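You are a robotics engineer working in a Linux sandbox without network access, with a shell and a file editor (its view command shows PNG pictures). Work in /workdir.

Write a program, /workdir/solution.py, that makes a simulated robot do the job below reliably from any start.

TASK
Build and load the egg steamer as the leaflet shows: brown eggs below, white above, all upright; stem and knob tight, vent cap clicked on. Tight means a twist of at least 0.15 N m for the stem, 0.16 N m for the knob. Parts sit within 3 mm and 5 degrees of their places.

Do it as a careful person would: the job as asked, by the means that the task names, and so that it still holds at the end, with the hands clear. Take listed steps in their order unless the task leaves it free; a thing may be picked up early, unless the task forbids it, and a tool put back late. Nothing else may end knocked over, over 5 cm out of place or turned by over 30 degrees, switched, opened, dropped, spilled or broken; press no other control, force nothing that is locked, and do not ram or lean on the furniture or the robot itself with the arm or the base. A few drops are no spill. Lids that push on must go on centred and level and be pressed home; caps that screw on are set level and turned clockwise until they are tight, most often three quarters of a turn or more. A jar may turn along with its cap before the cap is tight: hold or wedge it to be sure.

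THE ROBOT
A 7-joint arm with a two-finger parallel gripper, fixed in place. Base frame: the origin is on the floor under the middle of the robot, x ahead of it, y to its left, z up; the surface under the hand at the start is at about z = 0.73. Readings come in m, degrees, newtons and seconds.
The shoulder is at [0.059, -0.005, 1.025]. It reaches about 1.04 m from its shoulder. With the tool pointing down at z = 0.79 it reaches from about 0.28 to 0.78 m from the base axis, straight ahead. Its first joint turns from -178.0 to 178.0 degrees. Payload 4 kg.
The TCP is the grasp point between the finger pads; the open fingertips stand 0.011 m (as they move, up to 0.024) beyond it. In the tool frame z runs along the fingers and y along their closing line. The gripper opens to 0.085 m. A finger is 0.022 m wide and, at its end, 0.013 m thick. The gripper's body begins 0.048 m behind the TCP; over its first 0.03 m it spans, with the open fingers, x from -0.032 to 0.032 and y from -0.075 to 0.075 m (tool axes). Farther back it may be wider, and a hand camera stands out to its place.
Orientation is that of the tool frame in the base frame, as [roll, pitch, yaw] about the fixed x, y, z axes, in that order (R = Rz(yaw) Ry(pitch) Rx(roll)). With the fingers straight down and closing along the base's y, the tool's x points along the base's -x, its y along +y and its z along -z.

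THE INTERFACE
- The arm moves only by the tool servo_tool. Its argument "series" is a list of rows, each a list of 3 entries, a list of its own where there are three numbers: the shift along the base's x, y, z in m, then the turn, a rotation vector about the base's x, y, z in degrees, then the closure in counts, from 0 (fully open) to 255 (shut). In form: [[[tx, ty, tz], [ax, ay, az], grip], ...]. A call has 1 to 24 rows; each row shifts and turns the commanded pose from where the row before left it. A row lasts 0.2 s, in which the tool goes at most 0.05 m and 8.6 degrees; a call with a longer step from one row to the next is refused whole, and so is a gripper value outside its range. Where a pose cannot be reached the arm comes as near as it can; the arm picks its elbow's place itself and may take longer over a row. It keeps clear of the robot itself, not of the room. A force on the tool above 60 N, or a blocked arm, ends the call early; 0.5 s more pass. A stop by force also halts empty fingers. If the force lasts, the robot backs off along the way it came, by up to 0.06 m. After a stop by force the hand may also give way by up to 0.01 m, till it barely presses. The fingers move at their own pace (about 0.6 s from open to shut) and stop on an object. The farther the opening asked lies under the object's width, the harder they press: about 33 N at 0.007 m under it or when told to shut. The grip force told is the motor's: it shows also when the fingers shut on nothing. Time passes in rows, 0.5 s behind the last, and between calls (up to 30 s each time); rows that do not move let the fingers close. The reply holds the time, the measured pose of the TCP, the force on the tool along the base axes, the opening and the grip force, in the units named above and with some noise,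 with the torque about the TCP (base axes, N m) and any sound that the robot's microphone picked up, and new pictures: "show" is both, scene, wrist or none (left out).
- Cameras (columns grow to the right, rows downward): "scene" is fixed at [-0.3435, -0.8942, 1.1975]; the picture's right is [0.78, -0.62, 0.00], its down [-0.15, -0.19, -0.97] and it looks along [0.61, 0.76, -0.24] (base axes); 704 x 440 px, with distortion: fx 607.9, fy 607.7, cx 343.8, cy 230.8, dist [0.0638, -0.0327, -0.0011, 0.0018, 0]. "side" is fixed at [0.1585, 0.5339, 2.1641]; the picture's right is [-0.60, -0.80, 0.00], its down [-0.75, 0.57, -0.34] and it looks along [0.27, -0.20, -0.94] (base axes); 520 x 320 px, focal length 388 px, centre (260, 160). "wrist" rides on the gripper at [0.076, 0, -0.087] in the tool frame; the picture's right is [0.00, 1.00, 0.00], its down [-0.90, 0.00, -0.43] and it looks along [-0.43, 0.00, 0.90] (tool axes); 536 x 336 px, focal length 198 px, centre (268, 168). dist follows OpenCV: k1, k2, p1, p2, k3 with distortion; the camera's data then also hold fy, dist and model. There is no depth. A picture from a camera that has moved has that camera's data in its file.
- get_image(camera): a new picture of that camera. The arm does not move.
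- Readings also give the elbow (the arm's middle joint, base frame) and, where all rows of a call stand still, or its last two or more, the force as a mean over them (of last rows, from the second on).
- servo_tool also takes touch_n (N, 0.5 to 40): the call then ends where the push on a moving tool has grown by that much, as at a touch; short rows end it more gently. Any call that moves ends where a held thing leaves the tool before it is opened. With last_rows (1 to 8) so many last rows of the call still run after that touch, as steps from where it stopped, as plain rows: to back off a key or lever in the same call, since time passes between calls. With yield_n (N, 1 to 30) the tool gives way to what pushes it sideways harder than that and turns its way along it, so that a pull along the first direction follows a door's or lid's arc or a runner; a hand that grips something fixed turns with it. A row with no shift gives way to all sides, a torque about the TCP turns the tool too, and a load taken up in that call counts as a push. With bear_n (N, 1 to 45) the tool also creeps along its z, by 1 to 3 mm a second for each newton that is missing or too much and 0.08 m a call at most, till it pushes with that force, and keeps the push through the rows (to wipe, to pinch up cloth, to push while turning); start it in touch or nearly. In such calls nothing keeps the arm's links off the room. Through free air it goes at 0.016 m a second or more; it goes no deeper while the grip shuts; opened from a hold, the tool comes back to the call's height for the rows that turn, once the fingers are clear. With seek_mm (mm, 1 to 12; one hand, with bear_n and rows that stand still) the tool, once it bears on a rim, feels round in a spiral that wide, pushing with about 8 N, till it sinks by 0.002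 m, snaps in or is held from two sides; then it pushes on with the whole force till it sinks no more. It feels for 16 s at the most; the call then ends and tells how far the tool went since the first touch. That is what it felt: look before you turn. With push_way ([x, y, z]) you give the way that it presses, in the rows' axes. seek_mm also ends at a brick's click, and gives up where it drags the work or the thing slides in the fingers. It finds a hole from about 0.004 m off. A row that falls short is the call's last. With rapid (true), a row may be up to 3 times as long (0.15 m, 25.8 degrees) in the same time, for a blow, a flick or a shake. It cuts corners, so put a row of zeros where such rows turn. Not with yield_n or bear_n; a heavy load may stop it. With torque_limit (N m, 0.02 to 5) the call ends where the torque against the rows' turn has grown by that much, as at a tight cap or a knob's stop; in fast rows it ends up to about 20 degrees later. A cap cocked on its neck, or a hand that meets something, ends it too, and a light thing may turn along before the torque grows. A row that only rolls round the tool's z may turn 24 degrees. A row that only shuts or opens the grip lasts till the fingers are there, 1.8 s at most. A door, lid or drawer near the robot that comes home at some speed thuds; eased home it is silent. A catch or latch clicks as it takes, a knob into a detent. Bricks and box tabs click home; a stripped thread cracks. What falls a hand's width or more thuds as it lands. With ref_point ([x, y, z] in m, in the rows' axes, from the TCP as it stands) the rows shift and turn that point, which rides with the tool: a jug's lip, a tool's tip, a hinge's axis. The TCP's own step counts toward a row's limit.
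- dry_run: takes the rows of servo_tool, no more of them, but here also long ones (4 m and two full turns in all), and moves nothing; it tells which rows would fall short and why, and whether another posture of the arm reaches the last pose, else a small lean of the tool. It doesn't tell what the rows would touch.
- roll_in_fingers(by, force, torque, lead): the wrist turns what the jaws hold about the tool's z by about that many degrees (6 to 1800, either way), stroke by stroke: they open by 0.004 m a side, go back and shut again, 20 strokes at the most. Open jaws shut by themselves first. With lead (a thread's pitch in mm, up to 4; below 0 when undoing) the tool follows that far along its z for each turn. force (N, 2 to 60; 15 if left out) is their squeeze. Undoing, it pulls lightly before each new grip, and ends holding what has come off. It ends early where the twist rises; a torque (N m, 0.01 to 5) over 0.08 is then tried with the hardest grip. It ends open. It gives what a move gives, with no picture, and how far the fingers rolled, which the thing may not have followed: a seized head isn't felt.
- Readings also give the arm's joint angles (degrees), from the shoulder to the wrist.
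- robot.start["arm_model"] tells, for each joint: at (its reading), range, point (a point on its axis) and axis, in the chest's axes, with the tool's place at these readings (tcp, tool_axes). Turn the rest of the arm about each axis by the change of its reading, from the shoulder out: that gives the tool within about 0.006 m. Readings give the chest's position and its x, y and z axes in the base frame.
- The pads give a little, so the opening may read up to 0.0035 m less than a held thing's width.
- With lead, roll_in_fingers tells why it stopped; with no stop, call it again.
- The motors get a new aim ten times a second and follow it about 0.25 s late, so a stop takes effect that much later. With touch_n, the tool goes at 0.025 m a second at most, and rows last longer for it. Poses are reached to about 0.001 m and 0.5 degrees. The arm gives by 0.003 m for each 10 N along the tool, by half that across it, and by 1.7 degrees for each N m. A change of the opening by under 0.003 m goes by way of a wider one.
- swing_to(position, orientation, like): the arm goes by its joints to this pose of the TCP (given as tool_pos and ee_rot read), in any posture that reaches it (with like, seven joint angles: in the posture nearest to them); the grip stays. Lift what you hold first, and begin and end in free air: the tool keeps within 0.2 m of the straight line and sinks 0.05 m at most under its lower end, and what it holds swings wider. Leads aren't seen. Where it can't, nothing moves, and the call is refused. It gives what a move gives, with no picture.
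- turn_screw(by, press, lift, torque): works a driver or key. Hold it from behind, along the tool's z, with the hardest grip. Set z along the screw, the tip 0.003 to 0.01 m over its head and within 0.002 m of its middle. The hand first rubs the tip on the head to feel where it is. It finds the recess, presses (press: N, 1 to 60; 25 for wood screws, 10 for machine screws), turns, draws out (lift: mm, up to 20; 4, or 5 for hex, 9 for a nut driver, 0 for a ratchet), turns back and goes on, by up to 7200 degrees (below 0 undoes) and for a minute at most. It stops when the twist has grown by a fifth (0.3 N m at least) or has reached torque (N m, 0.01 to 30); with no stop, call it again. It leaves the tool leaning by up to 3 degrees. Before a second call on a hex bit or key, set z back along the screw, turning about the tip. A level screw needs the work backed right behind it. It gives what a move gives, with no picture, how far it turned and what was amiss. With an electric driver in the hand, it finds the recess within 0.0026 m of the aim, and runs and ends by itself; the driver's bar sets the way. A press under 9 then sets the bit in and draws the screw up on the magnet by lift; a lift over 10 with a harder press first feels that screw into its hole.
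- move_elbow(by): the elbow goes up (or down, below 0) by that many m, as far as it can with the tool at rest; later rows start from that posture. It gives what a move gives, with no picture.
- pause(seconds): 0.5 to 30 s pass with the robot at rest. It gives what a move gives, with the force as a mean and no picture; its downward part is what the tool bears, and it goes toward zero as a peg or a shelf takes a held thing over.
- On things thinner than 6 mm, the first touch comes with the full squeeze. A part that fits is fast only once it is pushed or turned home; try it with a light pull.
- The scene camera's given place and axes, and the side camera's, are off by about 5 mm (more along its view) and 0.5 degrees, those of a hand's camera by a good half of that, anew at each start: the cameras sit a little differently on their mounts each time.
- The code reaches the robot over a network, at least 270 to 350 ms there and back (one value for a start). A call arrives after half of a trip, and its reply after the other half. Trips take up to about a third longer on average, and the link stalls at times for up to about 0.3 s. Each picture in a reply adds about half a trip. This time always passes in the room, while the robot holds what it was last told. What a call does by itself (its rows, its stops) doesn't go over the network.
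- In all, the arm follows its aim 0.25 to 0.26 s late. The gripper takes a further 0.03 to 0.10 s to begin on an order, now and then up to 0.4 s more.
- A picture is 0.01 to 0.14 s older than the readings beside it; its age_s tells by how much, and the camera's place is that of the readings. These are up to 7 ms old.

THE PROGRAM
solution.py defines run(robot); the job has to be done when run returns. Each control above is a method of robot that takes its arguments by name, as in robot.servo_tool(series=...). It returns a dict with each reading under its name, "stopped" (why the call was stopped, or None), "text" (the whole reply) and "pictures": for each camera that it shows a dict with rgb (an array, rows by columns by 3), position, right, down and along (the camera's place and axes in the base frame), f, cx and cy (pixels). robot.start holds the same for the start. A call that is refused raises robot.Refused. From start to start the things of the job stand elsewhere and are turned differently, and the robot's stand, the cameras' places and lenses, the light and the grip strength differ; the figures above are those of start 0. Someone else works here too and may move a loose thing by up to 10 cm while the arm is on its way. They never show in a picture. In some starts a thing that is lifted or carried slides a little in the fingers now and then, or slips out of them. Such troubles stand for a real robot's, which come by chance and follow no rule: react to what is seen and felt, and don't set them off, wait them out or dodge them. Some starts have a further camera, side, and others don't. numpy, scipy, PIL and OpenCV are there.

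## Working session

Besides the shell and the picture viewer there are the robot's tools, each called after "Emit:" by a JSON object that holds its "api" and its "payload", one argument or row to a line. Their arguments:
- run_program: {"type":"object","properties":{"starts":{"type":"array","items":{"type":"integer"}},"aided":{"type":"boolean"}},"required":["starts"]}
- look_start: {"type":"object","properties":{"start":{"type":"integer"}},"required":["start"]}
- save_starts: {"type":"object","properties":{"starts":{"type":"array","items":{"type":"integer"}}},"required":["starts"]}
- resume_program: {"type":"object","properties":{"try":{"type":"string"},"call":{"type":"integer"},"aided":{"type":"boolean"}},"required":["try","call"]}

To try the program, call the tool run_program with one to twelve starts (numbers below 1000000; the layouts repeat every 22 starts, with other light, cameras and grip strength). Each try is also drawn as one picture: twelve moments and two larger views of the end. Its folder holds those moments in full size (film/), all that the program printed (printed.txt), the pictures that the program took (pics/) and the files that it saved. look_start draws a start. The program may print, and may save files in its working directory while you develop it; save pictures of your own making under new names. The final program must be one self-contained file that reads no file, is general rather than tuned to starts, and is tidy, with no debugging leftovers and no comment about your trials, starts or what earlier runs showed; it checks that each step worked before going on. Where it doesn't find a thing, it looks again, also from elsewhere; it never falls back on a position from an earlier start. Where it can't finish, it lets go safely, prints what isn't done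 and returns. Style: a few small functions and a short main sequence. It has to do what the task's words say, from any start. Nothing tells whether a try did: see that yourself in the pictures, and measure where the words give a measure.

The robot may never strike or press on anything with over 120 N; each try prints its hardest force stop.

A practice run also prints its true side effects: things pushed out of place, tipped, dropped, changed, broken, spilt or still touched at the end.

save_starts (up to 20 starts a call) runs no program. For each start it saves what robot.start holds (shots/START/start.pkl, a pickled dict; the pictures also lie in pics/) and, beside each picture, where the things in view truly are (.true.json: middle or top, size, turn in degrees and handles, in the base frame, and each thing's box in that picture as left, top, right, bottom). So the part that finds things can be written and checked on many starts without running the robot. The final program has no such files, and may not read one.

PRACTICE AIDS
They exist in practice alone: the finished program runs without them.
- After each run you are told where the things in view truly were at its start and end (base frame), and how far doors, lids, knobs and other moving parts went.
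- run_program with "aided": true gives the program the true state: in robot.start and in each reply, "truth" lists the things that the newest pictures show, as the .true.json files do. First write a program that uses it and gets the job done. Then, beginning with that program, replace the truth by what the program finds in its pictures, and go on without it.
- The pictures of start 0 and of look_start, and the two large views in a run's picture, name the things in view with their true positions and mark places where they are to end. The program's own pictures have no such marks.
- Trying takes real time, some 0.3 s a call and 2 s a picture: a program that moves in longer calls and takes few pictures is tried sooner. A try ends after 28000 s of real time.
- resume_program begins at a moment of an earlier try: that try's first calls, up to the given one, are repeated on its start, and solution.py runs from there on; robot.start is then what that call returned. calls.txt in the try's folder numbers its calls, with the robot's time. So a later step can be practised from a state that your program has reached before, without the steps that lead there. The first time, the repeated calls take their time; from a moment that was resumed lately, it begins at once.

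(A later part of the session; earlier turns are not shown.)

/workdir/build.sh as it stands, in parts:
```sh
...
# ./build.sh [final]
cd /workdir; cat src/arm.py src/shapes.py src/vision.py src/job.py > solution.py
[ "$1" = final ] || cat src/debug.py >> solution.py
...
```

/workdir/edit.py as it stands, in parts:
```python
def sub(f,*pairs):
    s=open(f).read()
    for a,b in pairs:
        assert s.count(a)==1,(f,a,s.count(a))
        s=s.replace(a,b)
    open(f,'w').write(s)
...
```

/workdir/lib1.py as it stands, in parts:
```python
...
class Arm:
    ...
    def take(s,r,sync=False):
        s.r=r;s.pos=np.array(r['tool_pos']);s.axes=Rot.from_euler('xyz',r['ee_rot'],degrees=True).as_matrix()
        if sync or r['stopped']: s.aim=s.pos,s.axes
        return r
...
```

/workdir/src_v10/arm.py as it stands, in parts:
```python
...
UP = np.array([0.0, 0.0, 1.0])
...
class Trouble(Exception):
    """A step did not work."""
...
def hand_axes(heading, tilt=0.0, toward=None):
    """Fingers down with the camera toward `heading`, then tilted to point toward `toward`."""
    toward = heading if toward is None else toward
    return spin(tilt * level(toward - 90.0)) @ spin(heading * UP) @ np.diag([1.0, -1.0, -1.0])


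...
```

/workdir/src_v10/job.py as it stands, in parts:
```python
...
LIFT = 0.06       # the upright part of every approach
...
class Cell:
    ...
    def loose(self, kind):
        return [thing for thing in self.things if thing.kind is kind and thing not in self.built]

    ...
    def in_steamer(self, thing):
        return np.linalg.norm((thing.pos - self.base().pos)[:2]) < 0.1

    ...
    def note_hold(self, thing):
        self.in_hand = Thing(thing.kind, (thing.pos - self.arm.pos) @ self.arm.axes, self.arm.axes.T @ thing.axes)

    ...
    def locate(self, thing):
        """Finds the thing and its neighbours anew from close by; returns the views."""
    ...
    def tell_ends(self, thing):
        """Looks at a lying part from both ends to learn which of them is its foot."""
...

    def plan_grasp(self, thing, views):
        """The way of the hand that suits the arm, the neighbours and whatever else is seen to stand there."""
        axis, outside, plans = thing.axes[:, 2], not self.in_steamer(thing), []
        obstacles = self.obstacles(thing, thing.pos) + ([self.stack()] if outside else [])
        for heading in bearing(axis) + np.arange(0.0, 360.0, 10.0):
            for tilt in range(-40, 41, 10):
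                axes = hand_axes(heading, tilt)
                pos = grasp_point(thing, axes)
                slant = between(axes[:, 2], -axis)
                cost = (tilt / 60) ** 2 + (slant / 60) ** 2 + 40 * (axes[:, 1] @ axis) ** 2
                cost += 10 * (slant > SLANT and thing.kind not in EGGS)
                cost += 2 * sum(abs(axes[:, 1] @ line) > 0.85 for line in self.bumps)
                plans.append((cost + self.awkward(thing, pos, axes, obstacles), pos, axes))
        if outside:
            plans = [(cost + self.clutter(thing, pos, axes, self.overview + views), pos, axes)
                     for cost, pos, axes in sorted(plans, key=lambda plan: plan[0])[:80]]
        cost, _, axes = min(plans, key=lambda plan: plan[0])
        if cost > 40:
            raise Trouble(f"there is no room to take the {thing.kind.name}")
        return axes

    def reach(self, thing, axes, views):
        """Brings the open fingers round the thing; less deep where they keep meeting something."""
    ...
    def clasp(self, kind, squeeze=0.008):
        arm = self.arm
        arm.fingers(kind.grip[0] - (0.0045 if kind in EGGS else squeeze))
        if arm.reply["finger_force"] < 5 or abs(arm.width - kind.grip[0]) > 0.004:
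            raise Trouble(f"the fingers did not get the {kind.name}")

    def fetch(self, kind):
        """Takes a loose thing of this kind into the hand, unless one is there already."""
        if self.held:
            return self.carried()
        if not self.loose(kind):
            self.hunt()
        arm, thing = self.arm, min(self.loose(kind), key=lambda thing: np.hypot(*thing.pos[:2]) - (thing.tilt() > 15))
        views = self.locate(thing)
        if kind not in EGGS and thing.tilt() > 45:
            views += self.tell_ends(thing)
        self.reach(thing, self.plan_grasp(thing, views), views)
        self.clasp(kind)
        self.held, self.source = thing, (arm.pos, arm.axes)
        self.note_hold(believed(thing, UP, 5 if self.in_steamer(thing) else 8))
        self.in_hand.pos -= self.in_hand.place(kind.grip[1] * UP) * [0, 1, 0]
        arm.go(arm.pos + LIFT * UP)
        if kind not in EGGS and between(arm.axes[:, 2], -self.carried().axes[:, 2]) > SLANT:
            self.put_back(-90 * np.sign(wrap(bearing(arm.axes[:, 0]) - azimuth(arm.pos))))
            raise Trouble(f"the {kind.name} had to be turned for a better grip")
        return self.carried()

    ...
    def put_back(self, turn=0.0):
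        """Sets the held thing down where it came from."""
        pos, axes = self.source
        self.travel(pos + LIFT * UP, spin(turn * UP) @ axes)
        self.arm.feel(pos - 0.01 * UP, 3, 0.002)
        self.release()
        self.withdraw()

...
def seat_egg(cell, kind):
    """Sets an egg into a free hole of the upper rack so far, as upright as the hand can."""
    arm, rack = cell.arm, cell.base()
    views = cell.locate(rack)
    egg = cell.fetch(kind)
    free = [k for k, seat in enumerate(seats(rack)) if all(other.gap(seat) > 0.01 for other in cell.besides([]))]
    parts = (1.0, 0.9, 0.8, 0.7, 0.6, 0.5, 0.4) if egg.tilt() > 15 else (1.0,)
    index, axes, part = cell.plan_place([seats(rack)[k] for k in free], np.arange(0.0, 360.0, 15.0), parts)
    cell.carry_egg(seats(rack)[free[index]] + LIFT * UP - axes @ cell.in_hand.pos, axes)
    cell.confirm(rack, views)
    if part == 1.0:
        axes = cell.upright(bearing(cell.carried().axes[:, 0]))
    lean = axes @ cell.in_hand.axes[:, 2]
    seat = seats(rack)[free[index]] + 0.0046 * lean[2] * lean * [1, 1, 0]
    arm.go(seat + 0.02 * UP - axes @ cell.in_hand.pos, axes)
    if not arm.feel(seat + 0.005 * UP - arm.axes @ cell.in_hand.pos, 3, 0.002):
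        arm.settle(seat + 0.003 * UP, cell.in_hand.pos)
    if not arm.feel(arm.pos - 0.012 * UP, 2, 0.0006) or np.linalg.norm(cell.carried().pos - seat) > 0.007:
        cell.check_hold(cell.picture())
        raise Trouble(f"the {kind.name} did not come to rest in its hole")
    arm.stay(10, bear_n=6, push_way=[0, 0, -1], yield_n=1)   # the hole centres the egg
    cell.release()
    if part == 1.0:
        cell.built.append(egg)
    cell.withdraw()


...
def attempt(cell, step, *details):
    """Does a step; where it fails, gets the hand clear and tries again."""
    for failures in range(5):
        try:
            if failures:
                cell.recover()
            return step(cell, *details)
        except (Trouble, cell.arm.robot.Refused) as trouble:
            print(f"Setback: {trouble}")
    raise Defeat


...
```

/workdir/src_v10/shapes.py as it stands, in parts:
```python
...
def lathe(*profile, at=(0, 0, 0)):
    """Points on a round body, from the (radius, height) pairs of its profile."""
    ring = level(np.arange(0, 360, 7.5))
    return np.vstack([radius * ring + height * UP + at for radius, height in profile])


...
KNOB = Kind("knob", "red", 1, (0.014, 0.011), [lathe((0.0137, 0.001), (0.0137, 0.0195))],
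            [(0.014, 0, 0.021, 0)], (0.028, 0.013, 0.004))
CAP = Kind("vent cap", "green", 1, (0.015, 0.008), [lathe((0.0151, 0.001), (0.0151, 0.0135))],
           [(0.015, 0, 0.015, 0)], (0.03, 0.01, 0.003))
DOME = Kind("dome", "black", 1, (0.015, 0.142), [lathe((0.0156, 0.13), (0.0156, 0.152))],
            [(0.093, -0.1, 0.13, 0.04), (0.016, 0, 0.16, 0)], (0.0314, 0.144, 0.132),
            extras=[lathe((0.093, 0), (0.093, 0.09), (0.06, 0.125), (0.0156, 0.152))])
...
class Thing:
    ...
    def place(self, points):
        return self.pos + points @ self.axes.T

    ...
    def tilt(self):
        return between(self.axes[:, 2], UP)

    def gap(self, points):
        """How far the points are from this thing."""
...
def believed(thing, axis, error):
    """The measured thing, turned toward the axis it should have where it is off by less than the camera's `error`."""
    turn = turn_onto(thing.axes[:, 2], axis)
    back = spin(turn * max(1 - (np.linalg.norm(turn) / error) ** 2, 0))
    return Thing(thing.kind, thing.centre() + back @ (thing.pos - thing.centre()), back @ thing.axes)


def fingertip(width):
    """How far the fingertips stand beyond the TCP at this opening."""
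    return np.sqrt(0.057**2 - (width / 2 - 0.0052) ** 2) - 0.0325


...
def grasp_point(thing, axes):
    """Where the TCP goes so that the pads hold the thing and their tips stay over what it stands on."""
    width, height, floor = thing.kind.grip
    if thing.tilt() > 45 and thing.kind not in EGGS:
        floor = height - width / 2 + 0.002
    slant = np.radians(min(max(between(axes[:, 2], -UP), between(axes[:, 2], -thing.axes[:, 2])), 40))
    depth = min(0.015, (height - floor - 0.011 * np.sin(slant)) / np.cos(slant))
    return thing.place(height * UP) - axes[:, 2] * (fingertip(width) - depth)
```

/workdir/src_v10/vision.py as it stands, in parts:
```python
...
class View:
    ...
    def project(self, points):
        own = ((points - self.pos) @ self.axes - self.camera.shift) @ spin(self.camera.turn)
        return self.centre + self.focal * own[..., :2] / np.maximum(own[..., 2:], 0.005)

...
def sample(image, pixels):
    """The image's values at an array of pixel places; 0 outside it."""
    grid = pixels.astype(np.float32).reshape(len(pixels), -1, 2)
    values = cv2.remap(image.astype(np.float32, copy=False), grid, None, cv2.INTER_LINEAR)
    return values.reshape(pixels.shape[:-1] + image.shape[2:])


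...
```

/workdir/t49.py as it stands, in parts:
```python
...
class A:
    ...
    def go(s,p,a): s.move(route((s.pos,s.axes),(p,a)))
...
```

```bash
cd /workdir && cat src/vision.py src/debug.py src/faults.py; cat dev.py
```

```text
# ---------------------------------------------------------------- seeing

class Camera:
    """What is learnt about the hand camera and the table during the job."""

    def __init__(self):
        self.shift, self.turn = np.zeros(3), np.zeros(3)
        self.table, self.table_colour = 0.73, np.ones(3, np.float32)


class View:
    """One picture of the hand camera."""

    def __init__(self, picture, camera, hidden=()):
        self.camera, self.rgb = camera, picture["rgb"].astype(np.float32)
        self.pos = np.array(picture["position"])
        self.axes = Rotation.from_matrix(np.array([picture[k] for k in ("right", "down", "along")]).T).as_matrix()
        self.focal, self.centre = picture["f"], np.array([picture["cx"], picture["cy"]]) - 0.5
        self.clear = self.cover(hidden)
        self.sort_colours()

    def project(self, points):
        own = ((points - self.pos) @ self.axes - self.camera.shift) @ spin(self.camera.turn)
        return self.centre + self.focal * own[..., :2] / np.maximum(own[..., 2:], 0.005)

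    def cover(self, pieces):
        """1 where the picture is clear of these convex pieces, else 0."""
        clear = np.ones(self.rgb.shape[:2], np.uint8)
        for points in pieces:
            cv2.fillConvexPoly(clear, cv2.convexHull(self.project(points).round().astype(np.int32)), 0)
        return cv2.erode(clear, np.ones((7, 7), np.uint8)).astype(np.float32)

    def past(self, things):
        """This view without what the things hide."""
        view = copy(self)
        view.clear = self.clear * self.cover([thing.place(piece) for thing in things
                                              for piece in [thing.kind.bodies[0], *thing.kind.extras]])
        return view

    def in_front(self, thing, things):
        """Those of the things that may hide a part of this one: the higher ones, and nearer ones as high."""
        def before(there, here):
            nearer = np.linalg.norm(there - self.pos) < np.linalg.norm(here - self.pos)
            return np.linalg.norm(there - here) < 0.2 and there[2] - here[2] > (-0.008 if nearer else 0.008)

        return [other for other in things if other.kind is not PAN and before(other.centre(), thing.centre())]

    def shows(self, thing):
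        """Whether enough of the thing is in the picture and clear of the hand."""
        return sample(self.clear, self.project(thing.place(thing.kind.bodies[0]))).mean() > 0.4

    def sort_colours(self):
        """Makes a mask for each colour, judged against the table's."""
        red, green, blue = cv2.split((cv2.GaussianBlur(self.rgb, (0, 0), 0.7) + 4) / (self.camera.table_colour + 4))
        warm, cold = np.log(red / green), np.log(blue / green)
        table = (abs(warm + 0.01) < 0.06) & (abs(cold + 0.02) < 0.08) & (green > 0.36)
        light = green / (np.median(green[table]) if table.sum() > 3000 else 1.0)
        grey = (np.hypot(warm - 0.11, cold - 0.07) < 0.11) & (warm + 0.5 * cold > 0.075) | (self.rgb.min(2) > 225)
        flat = table | (cold < -0.65)   # the table and the racks
        colours = dict(
            flat=flat,
            low=flat | (cold > 0.25) & (warm < -0.15) & (warm > -0.6),   # those and the egg holder
            steel=grey,
            white=grey * np.where(light > 0.9, 1.0, 0.5),
            black=(light < 0.33) & (cold < 0.3) | grey & (light < 0.6),
            yellow=(cold < -0.35) & (warm > 0.1) & (warm < 0.3 - 0.15 * cold),
            brown=(cold < -0.06) & (cold > -0.75) & (warm > 0.3 - 0.15 * cold) & (warm < 0.6),
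            red=(warm > 0.35) & (cold > -0.05) | (warm > 0.6),
            green=(warm < -0.15) & (cold < -0.1))
        self.colours = {name: mask.astype(np.float16) for name, mask in colours.items()}


def sample(image, pixels):
    """The image's values at an array of pixel places; 0 outside it."""
    grid = pixels.astype(np.float32).reshape(len(pixels), -1, 2)
    values = cv2.remap(image.astype(np.float32, copy=False), grid, None, cv2.INTER_LINEAR)
    return values.reshape(pixels.shape[:-1] + image.shape[2:])


def share(views, colour, points):
    """For each point: the share of the views in which it has this colour, and how many views show it."""
    seen = hits = 0.0
    for view in views:
        pixels = view.project(points)
        clear = sample(view.clear, pixels)
        seen, hits = seen + clear, hits + clear * sample(view.colours[colour], pixels)
    return hits / np.maximum(seen, 1e-3), seen


def blocked(views, colour, points):
    """The share of the points that are in view but never seen against this colour."""
    part, seen = share(views, colour, points)
    return np.mean((seen > 0.9) & (part * seen < 0.9))


def outline(view, thing):
    """Points of the thing's own frame along its outline in this view, with the outward normals in the picture."""
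    points, normals = [], []
    for piece, sign in [(p, 1) for p in thing.kind.bodies] + [(p, -1) for p in thing.kind.holes]:
        pixels = view.project(thing.place(piece))
        hull = cv2.convexHull(pixels.astype(np.float32), returnPoints=False)[:, 0]
        hull = np.append(hull, hull[0])
        sides = np.diff(pixels[hull], axis=0)
        ends = np.append(0, np.cumsum(np.linalg.norm(sides, axis=1)))
        marks = np.linspace(0, ends[-1], int(np.clip(ends[-1] / 2, 16, 150)), endpoint=False)
        points.append(np.stack([np.interp(marks, ends, piece[hull, k]) for k in range(3)], 1))
        normals.append(sign * unit(sides[np.searchsorted(ends, marks, "right") - 1, ::-1] * [1, -1]))
    return np.vstack(points), np.vstack(normals)


def find_edges(view, thing, reach):
    """Looks across the thing's outline for the edge of its colour, up to `reach` pixels either way."""
    points, normals = outline(view, thing)
    pixels = view.project(thing.place(points))
    steps = np.arange(-reach - 2.5, reach + 2.6, 0.5)
    lines = pixels[:, None] + normals[:, None] * steps[:, None]
    shown = (sample(view.clear, lines)[:, 3:-3].min(1) > 0.99) & (thing.place(points)[:, 2] > thing.pos[2] - 0.012)
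    rgb = sample(view.rgb, lines)
    own = sample(view.colours[thing.kind.colour], lines)
    if thing.kind is PAN:
        own = np.maximum(own, sample(view.colours["black"], lines))
    jump = np.linalg.norm(rgb[:, 6:-2] - rgb[:, 2:-6], axis=2)
    inside, outside = np.maximum(own[:, :-8], own[:, 2:-6]), own[:, 8:]
    peaks = (jump[:, 1:-1] > jump[:, :-2]) & (jump[:, 1:-1] >= jump[:, 2:])
    score = peaks * (np.sqrt(jump) * (0.2 + inside) * (1.05 - outside))[:, 1:-1]
    rows, best = np.arange(len(score)), score.argmax(1)
    a, b, c = (jump[rows, best + k] for k in range(3))
    offset = steps[best + 5] + 0.25 * (a - c) / np.minimum(a - 2 * b + c, -1e-6)
    found = shown & (score[rows, best] > 1.5) & (b > 9)
    return points[found], normals[found], (pixels + normals * offset[:, None])[found], shown.sum()


def fit(things, views, loose, around=(), reaches=(5, 3, 2, 1.5), camera=None, frame=np.eye(3)):
    """Moves the things, as one body, onto their edges in the views.

    Returns the share of their visible outline that then lies on an edge, and the moved things.
    `loose` tells how far they may be off: along the frame's x, y, z in m and about them in degrees.
    The things `around` may hide them. With `camera`, the camera's mount is fitted too.
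    """
    spread = np.append(loose, [0.003] * 3 + [0.4] * 3 if camera else [])
    state, mount = np.zeros(len(spread)), camera and (camera.shift, camera.turn)
    sights = [(view.past(view.in_front(thing, [*things, *around])), index)
              for view in views for index, thing in enumerate(things)]

    def changed(state):
        change = state * spread
        if camera:
            camera.shift, camera.turn = mount[0] + change[6:9], mount[1] + change[9:]
        return moved(things, frame @ change[:3], spin(frame @ change[3:6]))

    def misses(state):
        now = changed(state)
        return np.concatenate([((view.project(now[index].place(points)) - pixels) * normals).sum(1)
                               for (view, index), (points, normals, pixels, _) in zip(sights, edges)])

    for reach in reaches:
        edges = [find_edges(view, changed(state)[index], reach) for view, index in sights]
        slopes = np.stack([misses(state + step) - misses(state - step) for step in 0.01 * np.eye(len(state))], 1) / 0.02
        for _ in range(4):
            miss = misses(state)
            weighted = slopes.T / (1 + (miss / (0.25 * reach)) ** 2) / 0.8**2
            state = state - np.linalg.solve(weighted @ slopes + np.eye(len(state)), weighted @ miss + state)
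    return np.exp(-(misses(state) / 0.7) ** 2).sum() / max(sum(edge[3] for edge in edges), 20), changed(state)


def blobs(kind, views, middle, extent):
    """Places within `extent` of `middle`, and as high, where the views agree on the patch of such a thing."""
    cell, (radius, height) = 0.004, kind.patch
    steps = np.arange(-extent, extent, cell)
    grid = np.stack(np.meshgrid(middle[0] + steps, middle[1] + steps, middle[2]), -1)[:, :, 0]
    part, seen = share(views, kind.colour, grid + height * UP)
    part, seen = part.astype(np.float32), (seen > 0.9).astype(np.float32)
    size = int((radius + 0.024) / cell)
    apart = np.hypot(*np.mgrid[-size:size + 1, -size:size + 1]) * cell

    def mean(area):
        area = area.astype(np.float32)
        return cv2.filter2D(part * seen, -1, area) / np.maximum(cv2.filter2D(seen, -1, area), 0.5 * area.sum())

    score = mean(apart < max(0.7 * radius, radius - 0.005)) - mean(abs(apart - radius - 0.016) < 0.006)
    peaks = (score > 0.25) & (score >= cv2.dilate(score, (apart < radius + 0.01).astype(np.uint8)))
    return grid[peaks][np.argsort(-score[peaks])][:40 if kind.colour == "black" else kind.count + 6]


def looseness(kind, shift=0.01, turn=10):
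    """How far a thing that rests on something may be off: along x, y, z and about them."""
    return [shift, shift, 0.004, turn, turn, turn] if kind in EGGS else [shift, shift, 0.001, 0, 0, turn]


def lying(kind, spot, heading):
    """A thing that has fallen over where it stood."""
    axes, body = spin(90 * level(heading)), kind.bodies[0]
    height = kind.grip[0] / 2 + min(body[:, 2].min(), 0)
    return Thing(kind, spot + height * UP - axes @ body.mean(0), axes)


def examine(model, views, spot, around):
    """How well the things of the model explain the views when the first one is at `spot`, and those things."""
    kind, period = model[0].kind, max(thing.kind.period for thing in model)
    guesses = [moved(model, spot - model[0].pos, spin(turn * UP)) for turn in np.arange(0.0, period or 1, 15)]
    views = [view for view in views if view.shows(guesses[0][0])]
    views = sorted(views, key=lambda view: np.linalg.norm(view.pos - spot))[:5]
    if len(views) < 2 or np.hypot(*spot[:2]) > 1.05:
        return 0.0, None
    fits = [fit(guess, views, looseness(kind), around) for guess in guesses]
    if kind in SMALL and len(model) == 1 and (fits[0][0] < 0.75 or fits[0][1][0].tilt() > 12):
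        fits += [fit([lying(kind, spot, heading)], views, looseness(kind, turn=20), around)
                 for heading in np.arange(0.0, 360.0, 60.0)]
    return max(fits, key=lambda result: result[0])


def search(model, views, known, extent, least):
    """Copies of the model that the views show within `extent` of it besides the known things, the surest first."""
    spots, found = blobs(model[0].kind, views, model[0].pos, extent), []
    results = [examine(model, views, spot, known) for spot in spots]
    for quality, things in sorted(results, key=lambda result: -result[0]):
        if quality > least and all(other.gap(things[0].centre()) > 0.002 for other in known + [f[0] for f in found]):
            found.append(things)
    return found


# ======== development only
import pickle, traceback, time, functools, sys
np.set_printoptions(precision=4, suppress=True, linewidth=220)
_LOG, _OUT, _CELL, _TAG = [], [], [], ['']
def _p(*a):
    c = _CELL[0]; _OUT.append('%6.1f ' % c.arm.reply['t'] + ' '.join(str(x) for x in a))
def _true(thing):
    names = {'rack': 'egg rack', 'pan': 'steamer pan', 'dome': 'steamer dome', 'brown egg': 'large egg', 'white egg': 'large egg'}
    T = [t for t in (_LOG[-1]['truth'] or []) if t['name'] == names.get(thing.kind.name, thing.kind.name)] if _LOG else []
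    if not T: return ''
    t = min(T, key=lambda t: np.linalg.norm(np.array(t['centre']) - thing.pos))
    return 'TRUE %s yaw %s tilt %s' % (t['centre'], t['yaw'], t['tilt'])
def _d(t): return '%s %s tilt %.1f@%.0f yaw %.1f' % (t.kind.name, t.pos.round(4), t.tilt(), bearing(t.axes[:, 2]), bearing(t.axes[:, 0]))
def _state(c):
    T = c.things; ix = lambda t: T.index(t) if t in T else None
    return dict(things=[(t.kind.name, t.pos.copy(), t.axes.copy()) for t in T], built=[ix(t) for t in c.built], held=c.held and ix(c.held),
                in_hand=c.held and (c.held.kind.name, c.in_hand.pos.copy(), c.in_hand.axes.copy()), camera=dict(vars(c.camera)), source=c.source, grip=c.arm.grip)
_STATES = {}
class _Robot:
    def __init__(s, r): s.r, s.start, s.Refused, s.n = r, r.start, r.Refused, 0
    def __getattr__(s, name):
        def call(**kw):
            out = getattr(s.r, name)(**kw); s.n += 1; c = _CELL[0]
            if name == 'get_image':
                p = out['pictures']['wrist']
                _LOG.append(dict(tag=_TAG[0], t=c.arm.reply['t'], pictures={'wrist': {**p, 'rgb': cv2.imencode('.png', p['rgb'])[1]}}, truth=out.get('truth'), pose={k: v for k, v in c.arm.reply.items() if k not in ('pictures', 'truth')}, **_state(c)))
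                _p('   pic', len(_LOG) - 1, _TAG[0])
            else:
                ex = [l for l in out['text'].split('\n') if l and l.split(':')[0] not in ('t', 'tool_pos', 'ee_rot', 'contact_force', 'moment', 'width', 'finger_force', 'joint angles', 'elbow', 'chest position', 'chest axes', "joints allow a turn about the tool's z of")]
                ex = [l.replace('the force on the tool changed by as much as was asked', 'TOUCH').split('; the commanded')[0] for l in ex]
                _p('     #%d' % s.n, name.replace('servo_tool', 'st'), len(kw.get('series', [])), {k: v for k, v in kw.items() if k not in ('series', 'position', 'orientation', 'like')} or '', out['tool_pos'], 'F', out['contact_force'], 'Mz', out['moment'][2], 'w', out['width'], out['finger_force'], 'q', np.round(out['joint angles']).astype(int).tolist(), ex or '')
            return out
        return call
def _wrap(owner, name, after=None):
    f = getattr(owner, name) if isinstance(owner, type) else owner[name]
    @functools.wraps(f)
    def g(*a, **k):
        old = _TAG[0]
        if after is None: _TAG[0] = name; _p('>', name, *[x.kind.name if isinstance(x, Thing) else x.name for x in a if isinstance(x, (Thing, Kind))])
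        try: r = f(*a, **k)
        finally: _TAG[0] = old
        if after: after(r, *a, **k)
        return r
    setattr(owner, name, g) if isinstance(owner, type) else owner.__setitem__(name, g)
for _n in ('hunt', 'locate', 'reach', 'recover', 'put_back'): _wrap(Cell, _n)
for _n in ('seat_egg', 'inspect', 'centre'): _wrap(globals(), _n)
def _fit(r, things, views, *a, **k):
    who = sys._getframe(2).f_code.co_name
    if who == 'measure': who = sys._getframe(3).f_code.co_name
    if who == 'update' and sys._getframe(4).f_code.co_name == 'locate' and sys._getframe(4).f_locals['thing'] is not things[0]:
        if r[0] > 0.5: return
        who = 'neighbour'
    if who not in ('examine', '<listcomp>') and (who != 'check_hold' or r[0] > 0.6): _p('  fit', who, '%dv %dt' % (len(views), len(things)), 'q %.2f' % r[0], _d(r[1][0]), _true(r[1][0]))
_wrap(globals(), 'fit', _fit)
_wrap(globals(), 'search', lambda r, m, v, k, e, l: e < 0.5 and _p('  search', m[0].kind.name, [_d(x[0]) for x in r]))
_wrap(Cell, 'carried', lambda r, c: sys._getframe(2).f_code.co_name in ('check_hold', 'release') and _p('  held', sys._getframe(2).f_code.co_name, _d(r)))
_wrap(Cell, 'plan_grasp', lambda r, c, t, v: _p('  grasp heading %.0f tilt %.0f' % (wrap(bearing(r[:, 0]) - azimuth(t.pos)), between(r[:, 2], -UP))))
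_wrap(Cell, 'plan_place', lambda r, c, s, *a: _p('  place heading %.0f tilt %.0f' % (wrap(bearing(r[1][:, 0]) - azimuth(s[r[0]])), between(r[1][:, 2], -UP)), r[2], 'seat', s[r[0]]))
_init = Cell.__init__
RESUME = None
def _cell(s, robot):
    _CELL[:] = [s]; _init(s, robot)
    if RESUME:
        K = {k.name: k for k in LARGE + SMALL}; R = RESUME; A = np.array
        s.things = [Thing(K[n], A(p), A(a)) for n, p, a in R['things']]; s.built = [s.things[i] for i in R['built']]
        vars(s.camera).update({k: A(v, np.float32) if k == 'table_colour' else A(v) for k, v in R['camera'].items()}); s.arm.grip = R['grip']
        del STEPS[:R['step']]
Cell.__init__ = _cell
_attempt = attempt
def attempt(cell, step, *a):
    name = [i for i, s in enumerate(_ALL) if s[1].__name__ == step.__name__ and s[2:] == a and i not in _STATES and i >= (RESUME['step'] if RESUME else 0)]
    if name:
        _TAG[0] = step.__name__; _p('=== step', name[0], _ALL[name[0]][0], 'after call', cell.arm.robot.n); _STATES[name[0]] = dict(_state(cell), call=cell.arm.robot.n + (RESUME['call'] if RESUME else 0), step=name[0])
    return _attempt(cell, step, *a)
_ALL = list(STEPS)
_print = print
def print(*a): _p('!!', *a); _print('%.0f' % _CELL[0].arm.reply['t'], *[str(x)[:90] for x in a])
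_run = run
def run(robot):
    t0 = time.time()
    try: _run(_Robot(robot))
    except Exception: _p(traceback.format_exc()); _print(traceback.format_exc()[-700:])
    open('trace.txt', 'w').write('\n'.join(_OUT)); [pickle.dump(_LOG[i:i + 80], open('log%d.pkl' % (i // 80), 'wb')) for i in range(0, len(_LOG), 80)]; pickle.dump(_STATES, open('states.pkl', 'wb')); _print('wall %.0f' % (time.time() - t0))
def _tip(cell, kind, tilt, height):
    arm = cell.arm
    thing = cell.fetch(kind); spot = thing.pos.copy(); spot[2] = cell.camera.table
    arm.go(arm.pos + 0.03 * UP, hand_axes(azimuth(spot) + 90, 15, azimuth(spot)))
    axes = spin(tilt * arm.axes[:, 1]) @ arm.axes
    arm.go(arm.pos, axes)
    arm.go(spot + height * UP - axes @ cell.in_hand.pos, axes)
    arm.fingers(0.085)
    cell.recover()
import pickle,glob,sys,time
from dataclasses import dataclass
for f in ('arm','shapes','vision','job'): exec(compile(open(f'src/{f}.py').read(),f'src/{f}.py','exec'))
from mont import mont
from truth import truth
np.set_printoptions(precision=4,suppress=True,linewidth=200)
def pose_of(r): return np.array(r['tool_pos']),Rotation.from_euler('xyz',r['ee_rot'],degrees=True).as_matrix()
def mkview(r,cam):
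    p,R=pose_of(r['pose']);v=View(r['pictures']['wrist'],cam,[p+b@R.T for b in finger_pieces(r['pose']['width'])]);v.reply=r;return v
def loadlog(f,cam=None):
    cam=cam or Camera();L=pickle.load(open(f,'rb'))
    V=[]
    for t,r in L:
        v=mkview(r,cam);v.tag=t;V.append(v)
    return cam,V
def table_colour(cam,V,racks):
    S=[]
    for v in V:
        for c in racks:
            px=v.project(lathe((0.1,0),at=np.r_[c[:2],cam.table]));S.append(sample(v.rgb,px)[sample(v.clear,px)>0.99])
    cam.table_colour=np.median(np.vstack(S),0)
    for v in V:v.sort_colours()
def draw(v,things=(),scale=3,edges=True):
    im=cv2.resize(v.rgb[:,:,::-1].astype(np.uint8),None,fx=scale,fy=scale,interpolation=cv2.INTER_CUBIC)
    for t in things:
        for p in v.project(t.place(outline(v,t)[0])):
            if abs(p).max()<2000: cv2.circle(im,tuple(((p+.5)*scale).astype(int)),1,(255,0,0),-1)
        if edges:
            for p in find_edges(v,t,1.5)[2]: cv2.circle(im,tuple(((p+.5)*scale).astype(int)),1,(0,0,255),-1)
    return im
def crop(v,t,r,size=300,edges=True):
    c=t.place(np.mean(t.kind.bodies[0],0));u=v.project(c);d=((c-v.pos)@v.axes)[2];h=r/d*v.focal;k=size/2/h
    im=cv2.warpAffine(v.rgb[:,:,::-1].astype(np.uint8),np.array([[k,0,size/2-u[0]*k],[0,k,size/2-u[1]*k]]),(size,size),flags=cv2.INTER_CUBIC)
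    for P,col in ((v.project(t.place(outline(v,t)[0])),(255,0,0)),(find_edges(v,t,1.5)[2] if edges else [],(0,0,255))):
        for p in P: cv2.circle(im,tuple(((p-u)*k+size/2).round().astype(int)),1,col,-1)
    return im
NAME={'rack':'egg rack','pan':'steamer pan','dome':'steamer dome','brown egg':'large egg','white egg':'large egg'}
def trues(s,kind): return [t for t in truth(s) if t['name']==NAME.get(kind.name,kind.name)]
def nearest_true(s,t): return min(trues(s,t.kind),key=lambda x:np.linalg.norm(np.array(x['centre'][:2])-t.pos[:2]))
FILES=sorted(glob.glob('runs/01[56]_*/log.pkl'))
def calibrated(f,verbose=False):
    s=int(f.split('start')[1].split('/')[0]);cam,V=loadlog(f)
    S=[v for v in V if v.tag in('wide','survey')]
    B=blobs(RACK,S,[.2,0],.9);table_colour(cam,V,B[:2])
    q,rack=examine(RACK,S,min(B[:2],key=lambda p:np.hypot(*p[:2])))
    C=[v for v in V if v.tag=='cal']
    q2=fit(rack,C+S,[.01,.01,.01,0,0,5],(8,5,3,2,1.5,1.5),cam);cam.table=rack.pos[2]
    if verbose: print(s,len(B),round(q,2),round(q2,2),(cam.shift*1000).round(1),cam.turn.round(2),'rack err',((rack.pos-nearest_true(s,rack)['centre']+.011*UP)*1000).round(1))
    return s,cam,V
KBY={k.name:k for k in LARGE + SMALL}
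def records(run):
    d=glob.glob(f'runs/{run}*/')[0]
    return [r for f in sorted(glob.glob(d+'log*.pkl')) for r in pickle.load(open(f,'rb'))]
def load(run,cam=None,only=None):
    """debug log -> list of views; each has .reply (dict), .things, .built, .held as at that time"""
    V=[]
    for i,r in enumerate(records(run)):
        if only is not None and i not in only: V.append(None);continue
        p=r['pictures']['wrist'];p['rgb']=cv2.imdecode(p['rgb'],1)
        c=cam
        if c is None: c=Camera();vars(c).update(r['camera'])
        v=mkview(r,c);v.tag=r['tag'];v.things=[Thing(KBY[t[0]],t[1],t[2]) for t in r['things']]
        v.built=[v.things[i] for i in r['built']] if 'built' in r else [t for t,u in zip(v.things,r['things']) if u[3]]
        v.held=None
        if r['in_hand']:
            P,R=pose_of(r['pose']);n,a,b=r['in_hand'];v.held=Thing(KBY[n],P+R@a,R@b)
            del v.things[r['held'] if 'held' in r else [u[4] for u in r['things']].index(True)]
        V.append(v)
    return V
def bgr(v): return v.rgb[:,:,::-1].astype(np.uint8)
def desc(t): return '%s %s tilt %.1f@%.0f yaw %.1f' % (t.kind.name, t.pos.round(4), t.tilt(), bearing(t.axes[:, 2]), bearing(t.axes[:, 0]))
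def true_of(v,t):
    T=[u for u in v.reply['truth'] or [] if u['name']==NAME.get(t.kind.name,t.kind.name)]
    return min(T,key=lambda u:np.linalg.norm(np.array(u['centre'])-t.pos)) if T else None
def fake_cell(cam,things=(),built=()):
    c=Cell.__new__(Cell);c.camera=cam;c.things=list(things);c.built=list(built);c.overview=[];c.held=None;return c
def unpack(r):
    r=dict(r);p=dict(r['pictures']['wrist']);p['rgb']=cv2.imdecode(p['rgb'],1);r['pictures']={'wrist':p}
    c=Camera();vars(c).update(r['camera']);v=mkview(r,c);v.things=[Thing(KBY[t[0]],t[1],t[2]) for t in r['things']]
    v.built=[v.things[i] for i in r['built']];v.held=None
    if r['in_hand']:
        P,R=pose_of(r['pose']);n,a,b=r['in_hand'];v.held=Thing(KBY[n],P+R@a,R@b);del v.things[r['held']]
    return v
```

```bash
cd /workdir && cat > e_tmp.py <<'EOF'
from edit import sub
sub('src/job.py',
('''    def plan_grasp(self, thing, views):''','''    def plan_grasp(self, thing, views, tilts=range(-40, 41, 10)):'''),
('''            for tilt in range(-40, 41, 10):
                axes = hand_axes(heading, tilt)''','''            for tilt in tilts:
                axes = hand_axes(heading, tilt)'''),
('''    def fetch(self, kind):
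''','''    def take(self, thing, axes, views):
        arm, kind = self.arm, thing.kind
        self.reach(thing, axes, views)
        self.clasp(kind)
        self.held, self.source = thing, (arm.pos, arm.axes)
        self.note_hold(believed(thing, UP, 5 if self.in_steamer(thing) else 8))
        self.in_hand.pos -= self.in_hand.place(kind.grip[1] * UP) * [0, 1, 0]
        arm.go(arm.pos + LIFT * UP)

    def lay_down(self, thing, views):
        """Tips a standing part onto its side, where it has to be found anew."""
        first, second = (self.plan_grasp(thing, views, [tilt]) for tilt in (40, -40))
        spot = grasp_point(thing, second)
        self.take(thing, first, views)
        self.source = spot, second
        self.put_back()
        self.things.remove(thing)

    def fetch(self, kind):
'''),
('''        if kind not in EGGS and thing.tilt() > 45:
            views += self.tell_ends(thing)
        self.reach(thing, self.plan_grasp(thing, views), views)
        self.clasp(kind)
        self.held, self.source = thing, (arm.pos, arm.axes)
        self.note_hold(believed(thing, UP, 5 if self.in_steamer(thing) else 8))
        self.in_hand.pos -= self.in_hand.place(kind.grip[1] * UP) * [0, 1, 0]
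        arm.go(arm.pos + LIFT * UP)
''','''        for dome in self.loose(DOME):
            if dome is not thing and dome.gap(thing.pos) < 0.2:   # too tall to show in the views of its neighbours
                self.locate(dome)
        if kind not in EGGS and thing.tilt() > 45:
            views += self.tell_ends(thing)
        elif kind in (KNOB, CAP) and on_head(thing, views):
            self.lay_down(thing, views)
            raise Trouble(f"the {kind.name} stood on its head")
        self.take(thing, self.plan_grasp(thing, views), views)
'''),
('''    parts = (1.0, 0.9, 0.8, 0.7, 0.6, 0.5, 0.4) if egg.tilt() > 15 else (1.0,)''','''    parts = (1.0, 0.9, 0.8, 0.7, 0.6, 0.5, 0.4, 0.2, 0.0) if egg.tilt() > 15 else (1.0,)'''),
('''    for failures in range(5):''','''    for failures in range(7):'''),
)
sub('src/vision.py',
('''def outline(view, thing):''','''def on_head(thing, views):
    """Whether the dark bore of a standing part points up."""
    top = thing.kind.bodies[0][:, 2].max()
    rings = (thing.place(lathe((radius, top))) for radius in (0.0015, 0.011))
    middle, rim = (np.median([sample(view.rgb, view.project(ring)).sum(1) for view in views]) for ring in rings)
    return middle < 0.85 * rim


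def outline(view, thing):'''))
sub('src/shapes.py',
('''    return thing.place(height * UP) - axes[:, 2] * (fingertip(width) - depth)''',
'''    onward = 0.013 * (depth < 0.003) * axes[:, 2] * [1, 1, 0]   # a low thing is held by the pads' lowest corners
    return thing.place(height * UP) - axes[:, 2] * (fingertip(width) - depth) + onward'''))
EOF
python3 e_tmp.py && ./build.sh && cat t51.py | head -40; cat t49.py | head -30; ls runs | tail -30
```

```text
1318 solution.py
# bore/rim brightness of standing knobs and caps in the two locate views before a reach
from dev import *
out={}
for d in sorted(glob.glob('runs/03[1267]_*')):
    R=records(d[5:])
    for i in range(2,len(R)):
        if R[i]['tag']=='reach' and R[i-1]['tag']==R[i-2]['tag']=='locate' and not R[i]['in_hand']:
            P=np.array(R[i]['pose']['tool_pos']);T=[Thing(KBY[t[0]],t[1],t[2]) for t in R[i]['things']]
            t=min(T,key=lambda t:np.linalg.norm((t.pos-P)[:2]))
            if t.kind in(KNOB,CAP) and t.pos[2]<.74 and t.tilt()<45:
                vs=[unpack(r) for r in R[i-2:i]];top=t.kind.bodies[0][:,2].max()
                b,r=(np.median([sample(v.rgb,v.project(t.place(lathe((x,top))))).sum(1) for v in vs]) for x in(.0015,.011))
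                out.setdefault((t.kind.name,true_of(vs[1],t)['tilt']>90),[]).append(b/r)
for k,v in out.items(): print(k,len(v),np.sort(v)[:6].round(2),np.max(v).round(2))
# offline: egg carry paths for the recorded carries
from dev import *
import re
class A:
    def __init__(s,p,a): s.pos,s.axes,s.path=p,a,[]
    def move(s,poses):
        for p,a in poses: s.path.append((p,np.linalg.norm(p-s.pos),np.linalg.norm(turn_of(a@s.axes.T)),strain(p,a)));s.pos,s.axes=p,a
    def astray(s,p): return False
    def go(s,p,a): s.move(route((s.pos,s.axes),(p,a)))
for run in sys.argv[1:]:
    R=records(run);n=0
    for a,b in zip(R,R[1:]):
        if a['tag']=='reach' and b['tag']=='seat_egg' and b['in_hand']:
            v=unpack(b);c=fake_cell(v.camera,v.things,v.built);c.held=v.held;c.in_hand=Thing(v.held.kind,*b['in_hand'][1:])
            sp,sa=b['source'];c.arm=A(sp+LIFT*UP,sa);t=time.time();c.carry_egg(*pose_of(b['pose']));P=c.arm.path
            n+=1
            if n%3==0: print(v.held.kind.colour,sp[:2].round(2),'z',' '.join('%d'%(p[0][2]*1000) for p in P),'| step %.3f turn %.1f strain %.1f  %.1fs'%(*[max(p[k] for p in P) for k in(1,2,3)],time.time()-t))
035_start121
035_start122
035_start123
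035_start125
035_start126
035_start127
036_start127
036_start128
036_start129
036_start130
036_start131
036_start132
036_start133
036_start134
036_start135
036_start136
036_start137
036_start138
037_start139
037_start140
037_start141
037_start142
037_start143
037_start144
037_start145
037_start146
037_start147
037_start148
037_start149
037_start150
```

```bash
cd /workdir && for r in 036_start128 037_start150; do echo == $r; sed 's/ q \[[^]]*\]//' runs/$r/trace.txt | awk '/=== step 8/,/=== step 9/' | grep -v check_hold | cut -c1-190 | head -64; done
```

```text
== 036_start128
1128.5 === step 8 knob after call 566
1128.5 > locate rack
1128.5      #567 st 15  [0.4086, 0.1938, 0.9405] F [0.0, 0.2, -1.0] Mz 0.0 w 0.0419 0.0 
1133.6      #568 st 1  [0.4111, 0.1947, 0.9407] F [-0.4, -0.7, 0.9] Mz -0.03 w 0.0419 0.0 
1134.7    pic 117 locate
1134.7      #570 st 7  [0.4595, 0.0344, 0.9406] F [-0.4, -0.3, 0.2] Mz -0.02 w 0.0419 0.1 
1137.4      #571 st 1  [0.4585, 0.0365, 0.9393] F [0.0, -0.4, -0.4] Mz 0.02 w 0.0419 0.1 
1138.4    pic 118 locate
1138.4   fit update 2v 8t q 0.65 rack [0.4877 0.1313 0.8172] tilt 0.0@0 yaw 1.8 TRUE [0.487, 0.131, 0.828] yaw -178.0 tilt 0
1138.4 > locate knob
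1138.4      #573 st 12  [0.5711, -0.1248, 0.9402] F [0.4, -0.2, -0.5] Mz -0.01 w 0.0419 0.0 
1142.3      #574 swing_to 0  [0.5699, -0.1256, 0.9403] F [0.1, -0.1, 0.7] Mz -0.04 w 0.0419 0.0 
1145.3      #575 st 1  [0.5708, -0.1244, 0.9405] F [0.5, -0.2, -0.1] Mz 0.0 w 0.0419 0.1 
1146.4    pic 119 locate
1146.4      #577 st 9  [0.4683, -0.3311, 0.9403] F [-0.2, 0.4, 0.1] Mz -0.04 w 0.0419 0.0 
1149.5      #578 st 1  [0.4683, -0.3309, 0.9405] F [-0.4, -0.2, -0.4] Mz -0.02 w 0.0419 0.1 
1150.6    pic 120 locate
1150.6   fit update 2v 1t q 0.83 knob [ 0.5623 -0.2488  0.7294] tilt 0.0@0 yaw -0.4 TRUE [0.562, -0.249, 0.74] yaw -10.0 tilt 0
1150.6   grasp heading -84 tilt 0
1150.6 > reach knob
1150.6      #580 st 1  [0.4682, -0.3308, 0.9404] F [0.8, 0.5, -0.4] Mz 0.0 w 0.0441 0.1 ['mean force: [0.06, -0.11, 0.35]']
1154.3      #581 st 19  [0.5624, -0.2488, 0.9396] F [-0.1, -0.2, -0.1] Mz 0.04 w 0.0441 0.1 
1159.0      #582 st 5  [0.5622, -0.2486, 0.8177] F [-0.6, 1.1, 0.3] Mz 0.01 w 0.0441 0.1 
1160.8    pic 121 reach
1160.8   fit confirm 1v 1t q 0.93 knob [ 0.5623 -0.2491  0.7295] tilt 0.0@0 yaw -0.4 TRUE [0.562, -0.249, 0.74] yaw -10.0 tilt 0
1160.8   fit confirm 3v 1t q 0.86 knob [ 0.5623 -0.2489  0.7292] tilt 0.0@0 yaw -0.9 TRUE [0.562, -0.249, 0.74] yaw -10.0 tilt 0
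1160.8      #584 st 15 {'touch_n': 5} [0.5624, -0.2487, 0.7621] F [0.2, -1.0, 2.1] Mz -0.02 w 0.0441 0.1 
1165.2      #585 st 1  [0.5628, -0.2503, 0.7591] F [-0.1, -2.3, 5.5] Mz 0.03 w 0.0441 0.1 
1166.2      #586 st 1  [0.5625, -0.2491, 0.7582] F [0.1, -2.0, 6.1] Mz -0.06 w 0.0441 0.1 
1167.2      #587 st 1  [0.5623, -0.2494, 0.758] F [-0.7, -3.1, 7.2] Mz 0.03 w 0.0441 0.0 
1168.2      #588 st 1  [0.562, -0.2499, 0.7568] F [-1.1, -2.2, 7.6] Mz 0.0 w 0.0441 0.1 
1169.3      #589 st 1  [0.562, -0.2491, 0.7569] F [-0.5, -2.4, 6.9] Mz 0.02 w 0.0441 0.1 
1170.3      #590 st 8  [0.562, -0.2491, 0.7568] F [-1.2, -2.5, 7.3] Mz 0.0 w 0.0441 0.1 ['mean force: [-0.41, -2.92, 7.27]']
1172.8 !! Setback: the hand met something at the knob
1172.8 > recover
1172.8      #591 st 1  [0.5619, -0.2489, 0.7565] F [0.7, 0.2, 1.3] Mz -0.02 w 0.054 0.1 ['mean force: [-0.24, 0.0, 0.4]']
1174.7      #592 st 3  [0.5621, -0.247, 0.8142] F [0.2, -0.5, -0.1] Mz -0.02 w 0.054 0.1 
1176.2 > locate rack
1176.2      #593 st 24  [0.5054, 0.0833, 0.9395] F [0.1, 0.2, -0.9] Mz -0.03 w 0.054 0.1 
1181.9      #594 st 12  [0.4107, 0.1947, 0.9396] F [-0.3, -0.6, -0.6] Mz -0.02 w 0.054 0.1 
1185.1      #595 st 1  [0.4107, 0.1937, 0.9402] F [0.2, -0.2, 0.7] Mz 0.0 w 0.054 0.0 
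1186.1    pic 122 locate
1186.1      #597 st 7  [0.4583, 0.0356, 0.94] F [0.2, -0.2, -0.1] Mz 0.01 w 0.054 0.0 
1188.9      #598 st 1  [0.4594, 0.0368, 0.9409] F [0.4, -0.9, 0.8] Mz -0.02 w 0.054 0.1 
1189.9    pic 123 locate
1189.9   fit update 2v 8t q 0.64 rack [0.4875 0.1315 0.817 ] tilt 0.0@0 yaw 1.8 TRUE [0.487, 0.131, 0.828] yaw -178.0 tilt 0
1189.9 > locate knob
1189.9      #600 st 12  [0.5714, -0.1249, 0.9391] F [0.6, 0.3, -0.2] Mz 0.02 w 0.054 0.0 
1193.8      #601 st 1  [0.5712, -0.1249, 0.9409] F [0.1, -0.8, 0.1] Mz -0.02 w 0.054 0.1 
1194.8    pic 124 locate
1194.8      #603 st 9  [0.4676, -0.3308, 0.9403] F [-0.4, -0.1, -0.1] Mz 0.04 w 0.054 0.1 
1198.0      #604 st 1  [0.4693, -0.3313, 0.9408] F [-0.1, 0.9, 0.3] Mz 0.03 w 0.054 0.0 
1199.1    pic 125 locate
1199.1   fit update 2v 1t q 0.81 knob [ 0.562  -0.2486  0.7286] tilt 0.0@0 yaw -0.1 TRUE [0.562, -0.249, 0.74] yaw -10.0 tilt 0
1199.1   grasp heading -124 tilt 20
1199.1 > reach knob
1199.1      #606 st 1  [0.4694, -0.3313, 0.9408] F [0.7, -0.5, -0.2] Mz 0.01 w 0.044 0.0 ['mean force: [-0.38, 0.12, -0.25]']
1202.5      #607 st 24  [0.5131, -0.2807, 0.9412] F [0.2, -0.9, -0.1] Mz -0.01 w 0.044 0.0 
1208.2      #608 st 6  [0.5187, -0.2741, 0.9404] F [-0.6, -0.2, -0.3] Mz 0.0 w 0.044 0.1 
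1210.2      #609 st 5  [0.5566, -0.2505, 0.8186] F [-0.7, 0.1, 0.6] Mz -0.02 w 0.044 0.0 
1212.0    pic 126 reach
1212.0   fit confirm 1v 1t q 0.87 knob [ 0.5628 -0.249   0.729 ] tilt 0.0@0 yaw -0.1 TRUE [0.562, -0.249, 0.74] yaw -10.0 tilt 0
1212.0   fit confirm 3v 1t q 0.79 knob [ 0.5621 -0.2492  0.7297] tilt 0.0@0 yaw 0.4 TRUE [0.562, -0.249, 0.74] yaw -10.0 tilt 0
1212.0      #611 st 14 {'touch_n': 5} [0.5568, -0.2528, 0.7689] F [0.3, -0.3, 1.0] Mz 0.0 w 0.044 0.1 ['stopped in row 14: TOUCH']
== 037_start150
1066.0 === step 8 knob after call 511
1066.0 > locate rack
1066.0      #512 st 16  [0.4108, 0.1933, 0.9408] F [0.4, 0.2, 0.9] Mz 0.0 w 0.0419 0.1 
1071.4      #513 st 1  [0.4096, 0.1931, 0.9413] F [-0.5, 0.6, -1.0] Mz -0.01 w 0.0419 0.1 
1072.5    pic 106 locate
1072.5      #515 st 7  [0.4574, 0.0336, 0.9418] F [0.1, -0.7, 0.7] Mz 0.02 w 0.0419 0.0 
1075.4      #516 st 1  [0.458, 0.0346, 0.9395] F [0.3, 1.0, -0.2] Mz 0.0 w 0.0419 0.1 
1076.5    pic 107 locate
1076.5   fit update 2v 8t q 0.66 rack [0.4868 0.1296 0.8173] tilt 0.0@0 yaw -87.8 TRUE [0.487, 0.13, 0.828] yaw -178.0 tilt 0
1076.5 > locate knob
1076.5      #518 st 12  [0.5724, -0.1262, 0.9393] F [0.6, -0.2, -0.2] Mz 0.03 w 0.0419 0.1 
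1080.5      #519 swing_to 0  [0.5703, -0.1251, 0.9409] F [0.4, 0.5, -0.2] Mz -0.03 w 0.0419 0.0 
1083.5      #520 st 1  [0.5699, -0.1258, 0.9396] F [-0.1, 0.5, -0.4] Mz 0.02 w 0.0419 0.0 
1084.6    pic 108 locate
1084.6      #522 st 9  [0.466, -0.3311, 0.9409] F [-0.2, 0.3, 0.1] Mz -0.04 w 0.0419 0.1 
1088.0      #523 st 1  [0.4685, -0.3309, 0.9397] F [0.4, -0.1, -0.1] Mz -0.02 w 0.0419 0.1 
1089.1    pic 109 locate
1089.1   fit update 2v 1t q 0.83 knob [ 0.5614 -0.2494  0.7297] tilt 0.0@0 yaw 0.7 TRUE [0.562, -0.249, 0.74] yaw -10.0 tilt 0
1089.1   grasp heading -84 tilt 0
1089.1 > reach knob
1089.1      #525 st 1  [0.4683, -0.3311, 0.94] F [0.0, 0.3, 0.2] Mz 0.0 w 0.044 0.2 ['mean force: [-0.15, 0.04, 0.06]']
1093.1      #526 st 19  [0.5617, -0.2487, 0.9404] F [-0.6, -0.8, -0.5] Mz -0.01 w 0.044 0.1 
1097.8      #527 st 5  [0.5619, -0.2504, 0.8172] F [0.2, 0.5, 0.1] Mz 0.0 w 0.044 0.1 
1099.7    pic 110 reach
1099.7   fit confirm 1v 1t q 0.89 knob [ 0.5618 -0.2496  0.7302] tilt 0.0@0 yaw 0.7 TRUE [0.562, -0.249, 0.74] yaw -10.0 tilt 0
1099.7   fit confirm 3v 1t q 0.82 knob [ 0.5616 -0.2496  0.7301] tilt 0.0@0 yaw 0.6 TRUE [0.562, -0.249, 0.74] yaw -10.0 tilt 0
1099.7      #529 st 15 {'touch_n': 5} [0.5611, -0.2487, 0.7624] F [0.0, -0.8, 0.5] Mz 0.01 w 0.044 0.1 
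1104.2      #530 st 1  [0.5622, -0.2501, 0.7599] F [-1.0, -0.6, 3.7] Mz 0.04 w 0.044 0.0 
1105.3      #531 st 1  [0.5614, -0.2502, 0.759] F [-0.5, -1.2, 3.6] Mz -0.02 w 0.044 0.1 
1106.4      #532 st 1  [0.5618, -0.2495, 0.7589] F [-1.3, -2.8, 5.1] Mz 0.03 w 0.044 0.0 
1107.5      #533 st 8  [0.562, -0.2495, 0.7589] F [-0.3, -1.4, 5.6] Mz 0.03 w 0.044 0.0 ['mean force: [-1.29, -1.86, 5.17]']
1110.0 !! Setback: the hand met something at the knob
1110.0 > recover
1110.0      #534 st 1  [0.5619, -0.2495, 0.7586] F [0.0, 0.7, 0.5] Mz -0.02 w 0.0539 0.0 ['mean force: [-0.12, -0.12, 0.11]']
1111.7      #535 st 2  [0.5608, -0.2471, 0.8164] F [-0.5, 0.0, -0.5] Mz -0.02 w 0.0539 0.1 
1113.2 > locate rack
1113.2      #536 st 24  [0.5056, 0.081, 0.9398] F [-0.4, -0.1, 0.0] Mz 0.0 w 0.0539 0.1 
1119.0      #537 st 12  [0.4105, 0.1913, 0.9392] F [-0.5, 0.4, -0.1] Mz 0.01 w 0.0539 0.0 
1122.2      #538 st 1  [0.4105, 0.1926, 0.9403] F [0.2, -0.4, 0.1] Mz -0.07 w 0.0539 0.1 
1123.3    pic 111 locate
1123.3      #540 st 7  [0.4563, 0.0343, 0.9405] F [-0.7, -0.3, 0.0] Mz 0.0 w 0.0539 0.1 
1126.1      #541 st 1  [0.4584, 0.0339, 0.9406] F [0.8, 0.3, -0.1] Mz -0.02 w 0.0539 0.0 
1127.3    pic 112 locate
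1127.3   fit update 2v 8t q 0.63 rack [0.4867 0.1296 0.8172] tilt 0.0@0 yaw -87.9 TRUE [0.487, 0.13, 0.828] yaw -178.0 tilt 0
1127.3 > locate knob
1127.3      #543 st 12  [0.5697, -0.1252, 0.9416] F [-0.7, 0.0, -0.3] Mz 0.02 w 0.0539 0.0 
1131.3      #544 st 1  [0.5705, -0.1251, 0.9407] F [-0.4, 0.3, 0.2] Mz 0.0 w 0.0539 0.0 
1132.4    pic 113 locate
1132.4      #546 st 9  [0.4674, -0.3315, 0.9386] F [0.3, 0.7, -0.5] Mz -0.01 w 0.0539 0.0 
1135.7      #547 st 1  [0.4683, -0.3314, 0.9407] F [-0.1, 0.1, 0.4] Mz -0.01 w 0.0539 0.1 
1136.8    pic 114 locate
1136.8   fit update 2v 1t q 0.79 knob [ 0.5616 -0.2493  0.73  ] tilt 0.0@0 yaw 1.3 TRUE [0.562, -0.249, 0.74] yaw -10.0 tilt 0
1136.8   grasp heading -124 tilt 20
1136.8 > reach knob
1136.8      #549 st 1  [0.4685, -0.3315, 0.9409] F [1.1, -1.1, -0.9] Mz 0.03 w 0.0439 0.0 ['mean force: [0.06, 0.23, -0.19]']
1140.5      #550 st 24  [0.515, -0.2807, 0.9414] F [0.5, 0.0, -0.1] Mz -0.05 w 0.0439 0.0 
1146.2      #551 st 6  [0.5195, -0.2747, 0.9411] F [-0.5, 0.3, -0.9] Mz -0.01 w 0.0439 0.1 
1148.3      #552 st 5  [0.556, -0.2511, 0.8207] F [0.1, 0.2, 0.6] Mz 0.02 w 0.0439 0.1 
1150.2    pic 115 reach
1150.2   fit confirm 1v 1t q 0.87 knob [ 0.5613 -0.2497  0.7301] tilt 0.0@0 yaw 1.3 TRUE [0.562, -0.249, 0.74] yaw -10.0 tilt 0
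1150.2   fit confirm 3v 1t q 0.81 knob [ 0.5615 -0.2495  0.7299] tilt 0.0@0 yaw 1.7 TRUE [0.562, -0.249, 0.74] yaw -10.0 tilt 0
1150.2      #554 st 15 {'touch_n': 5} [0.5565, -0.2533, 0.7692] F [0.0, 0.6, 1.3] Mz -0.06 w 0.0439 0.0 ['stopped in row 15: TOUCH']
1154.8 !! Setback: the hand met something at the knob
1154.8 > recover
```

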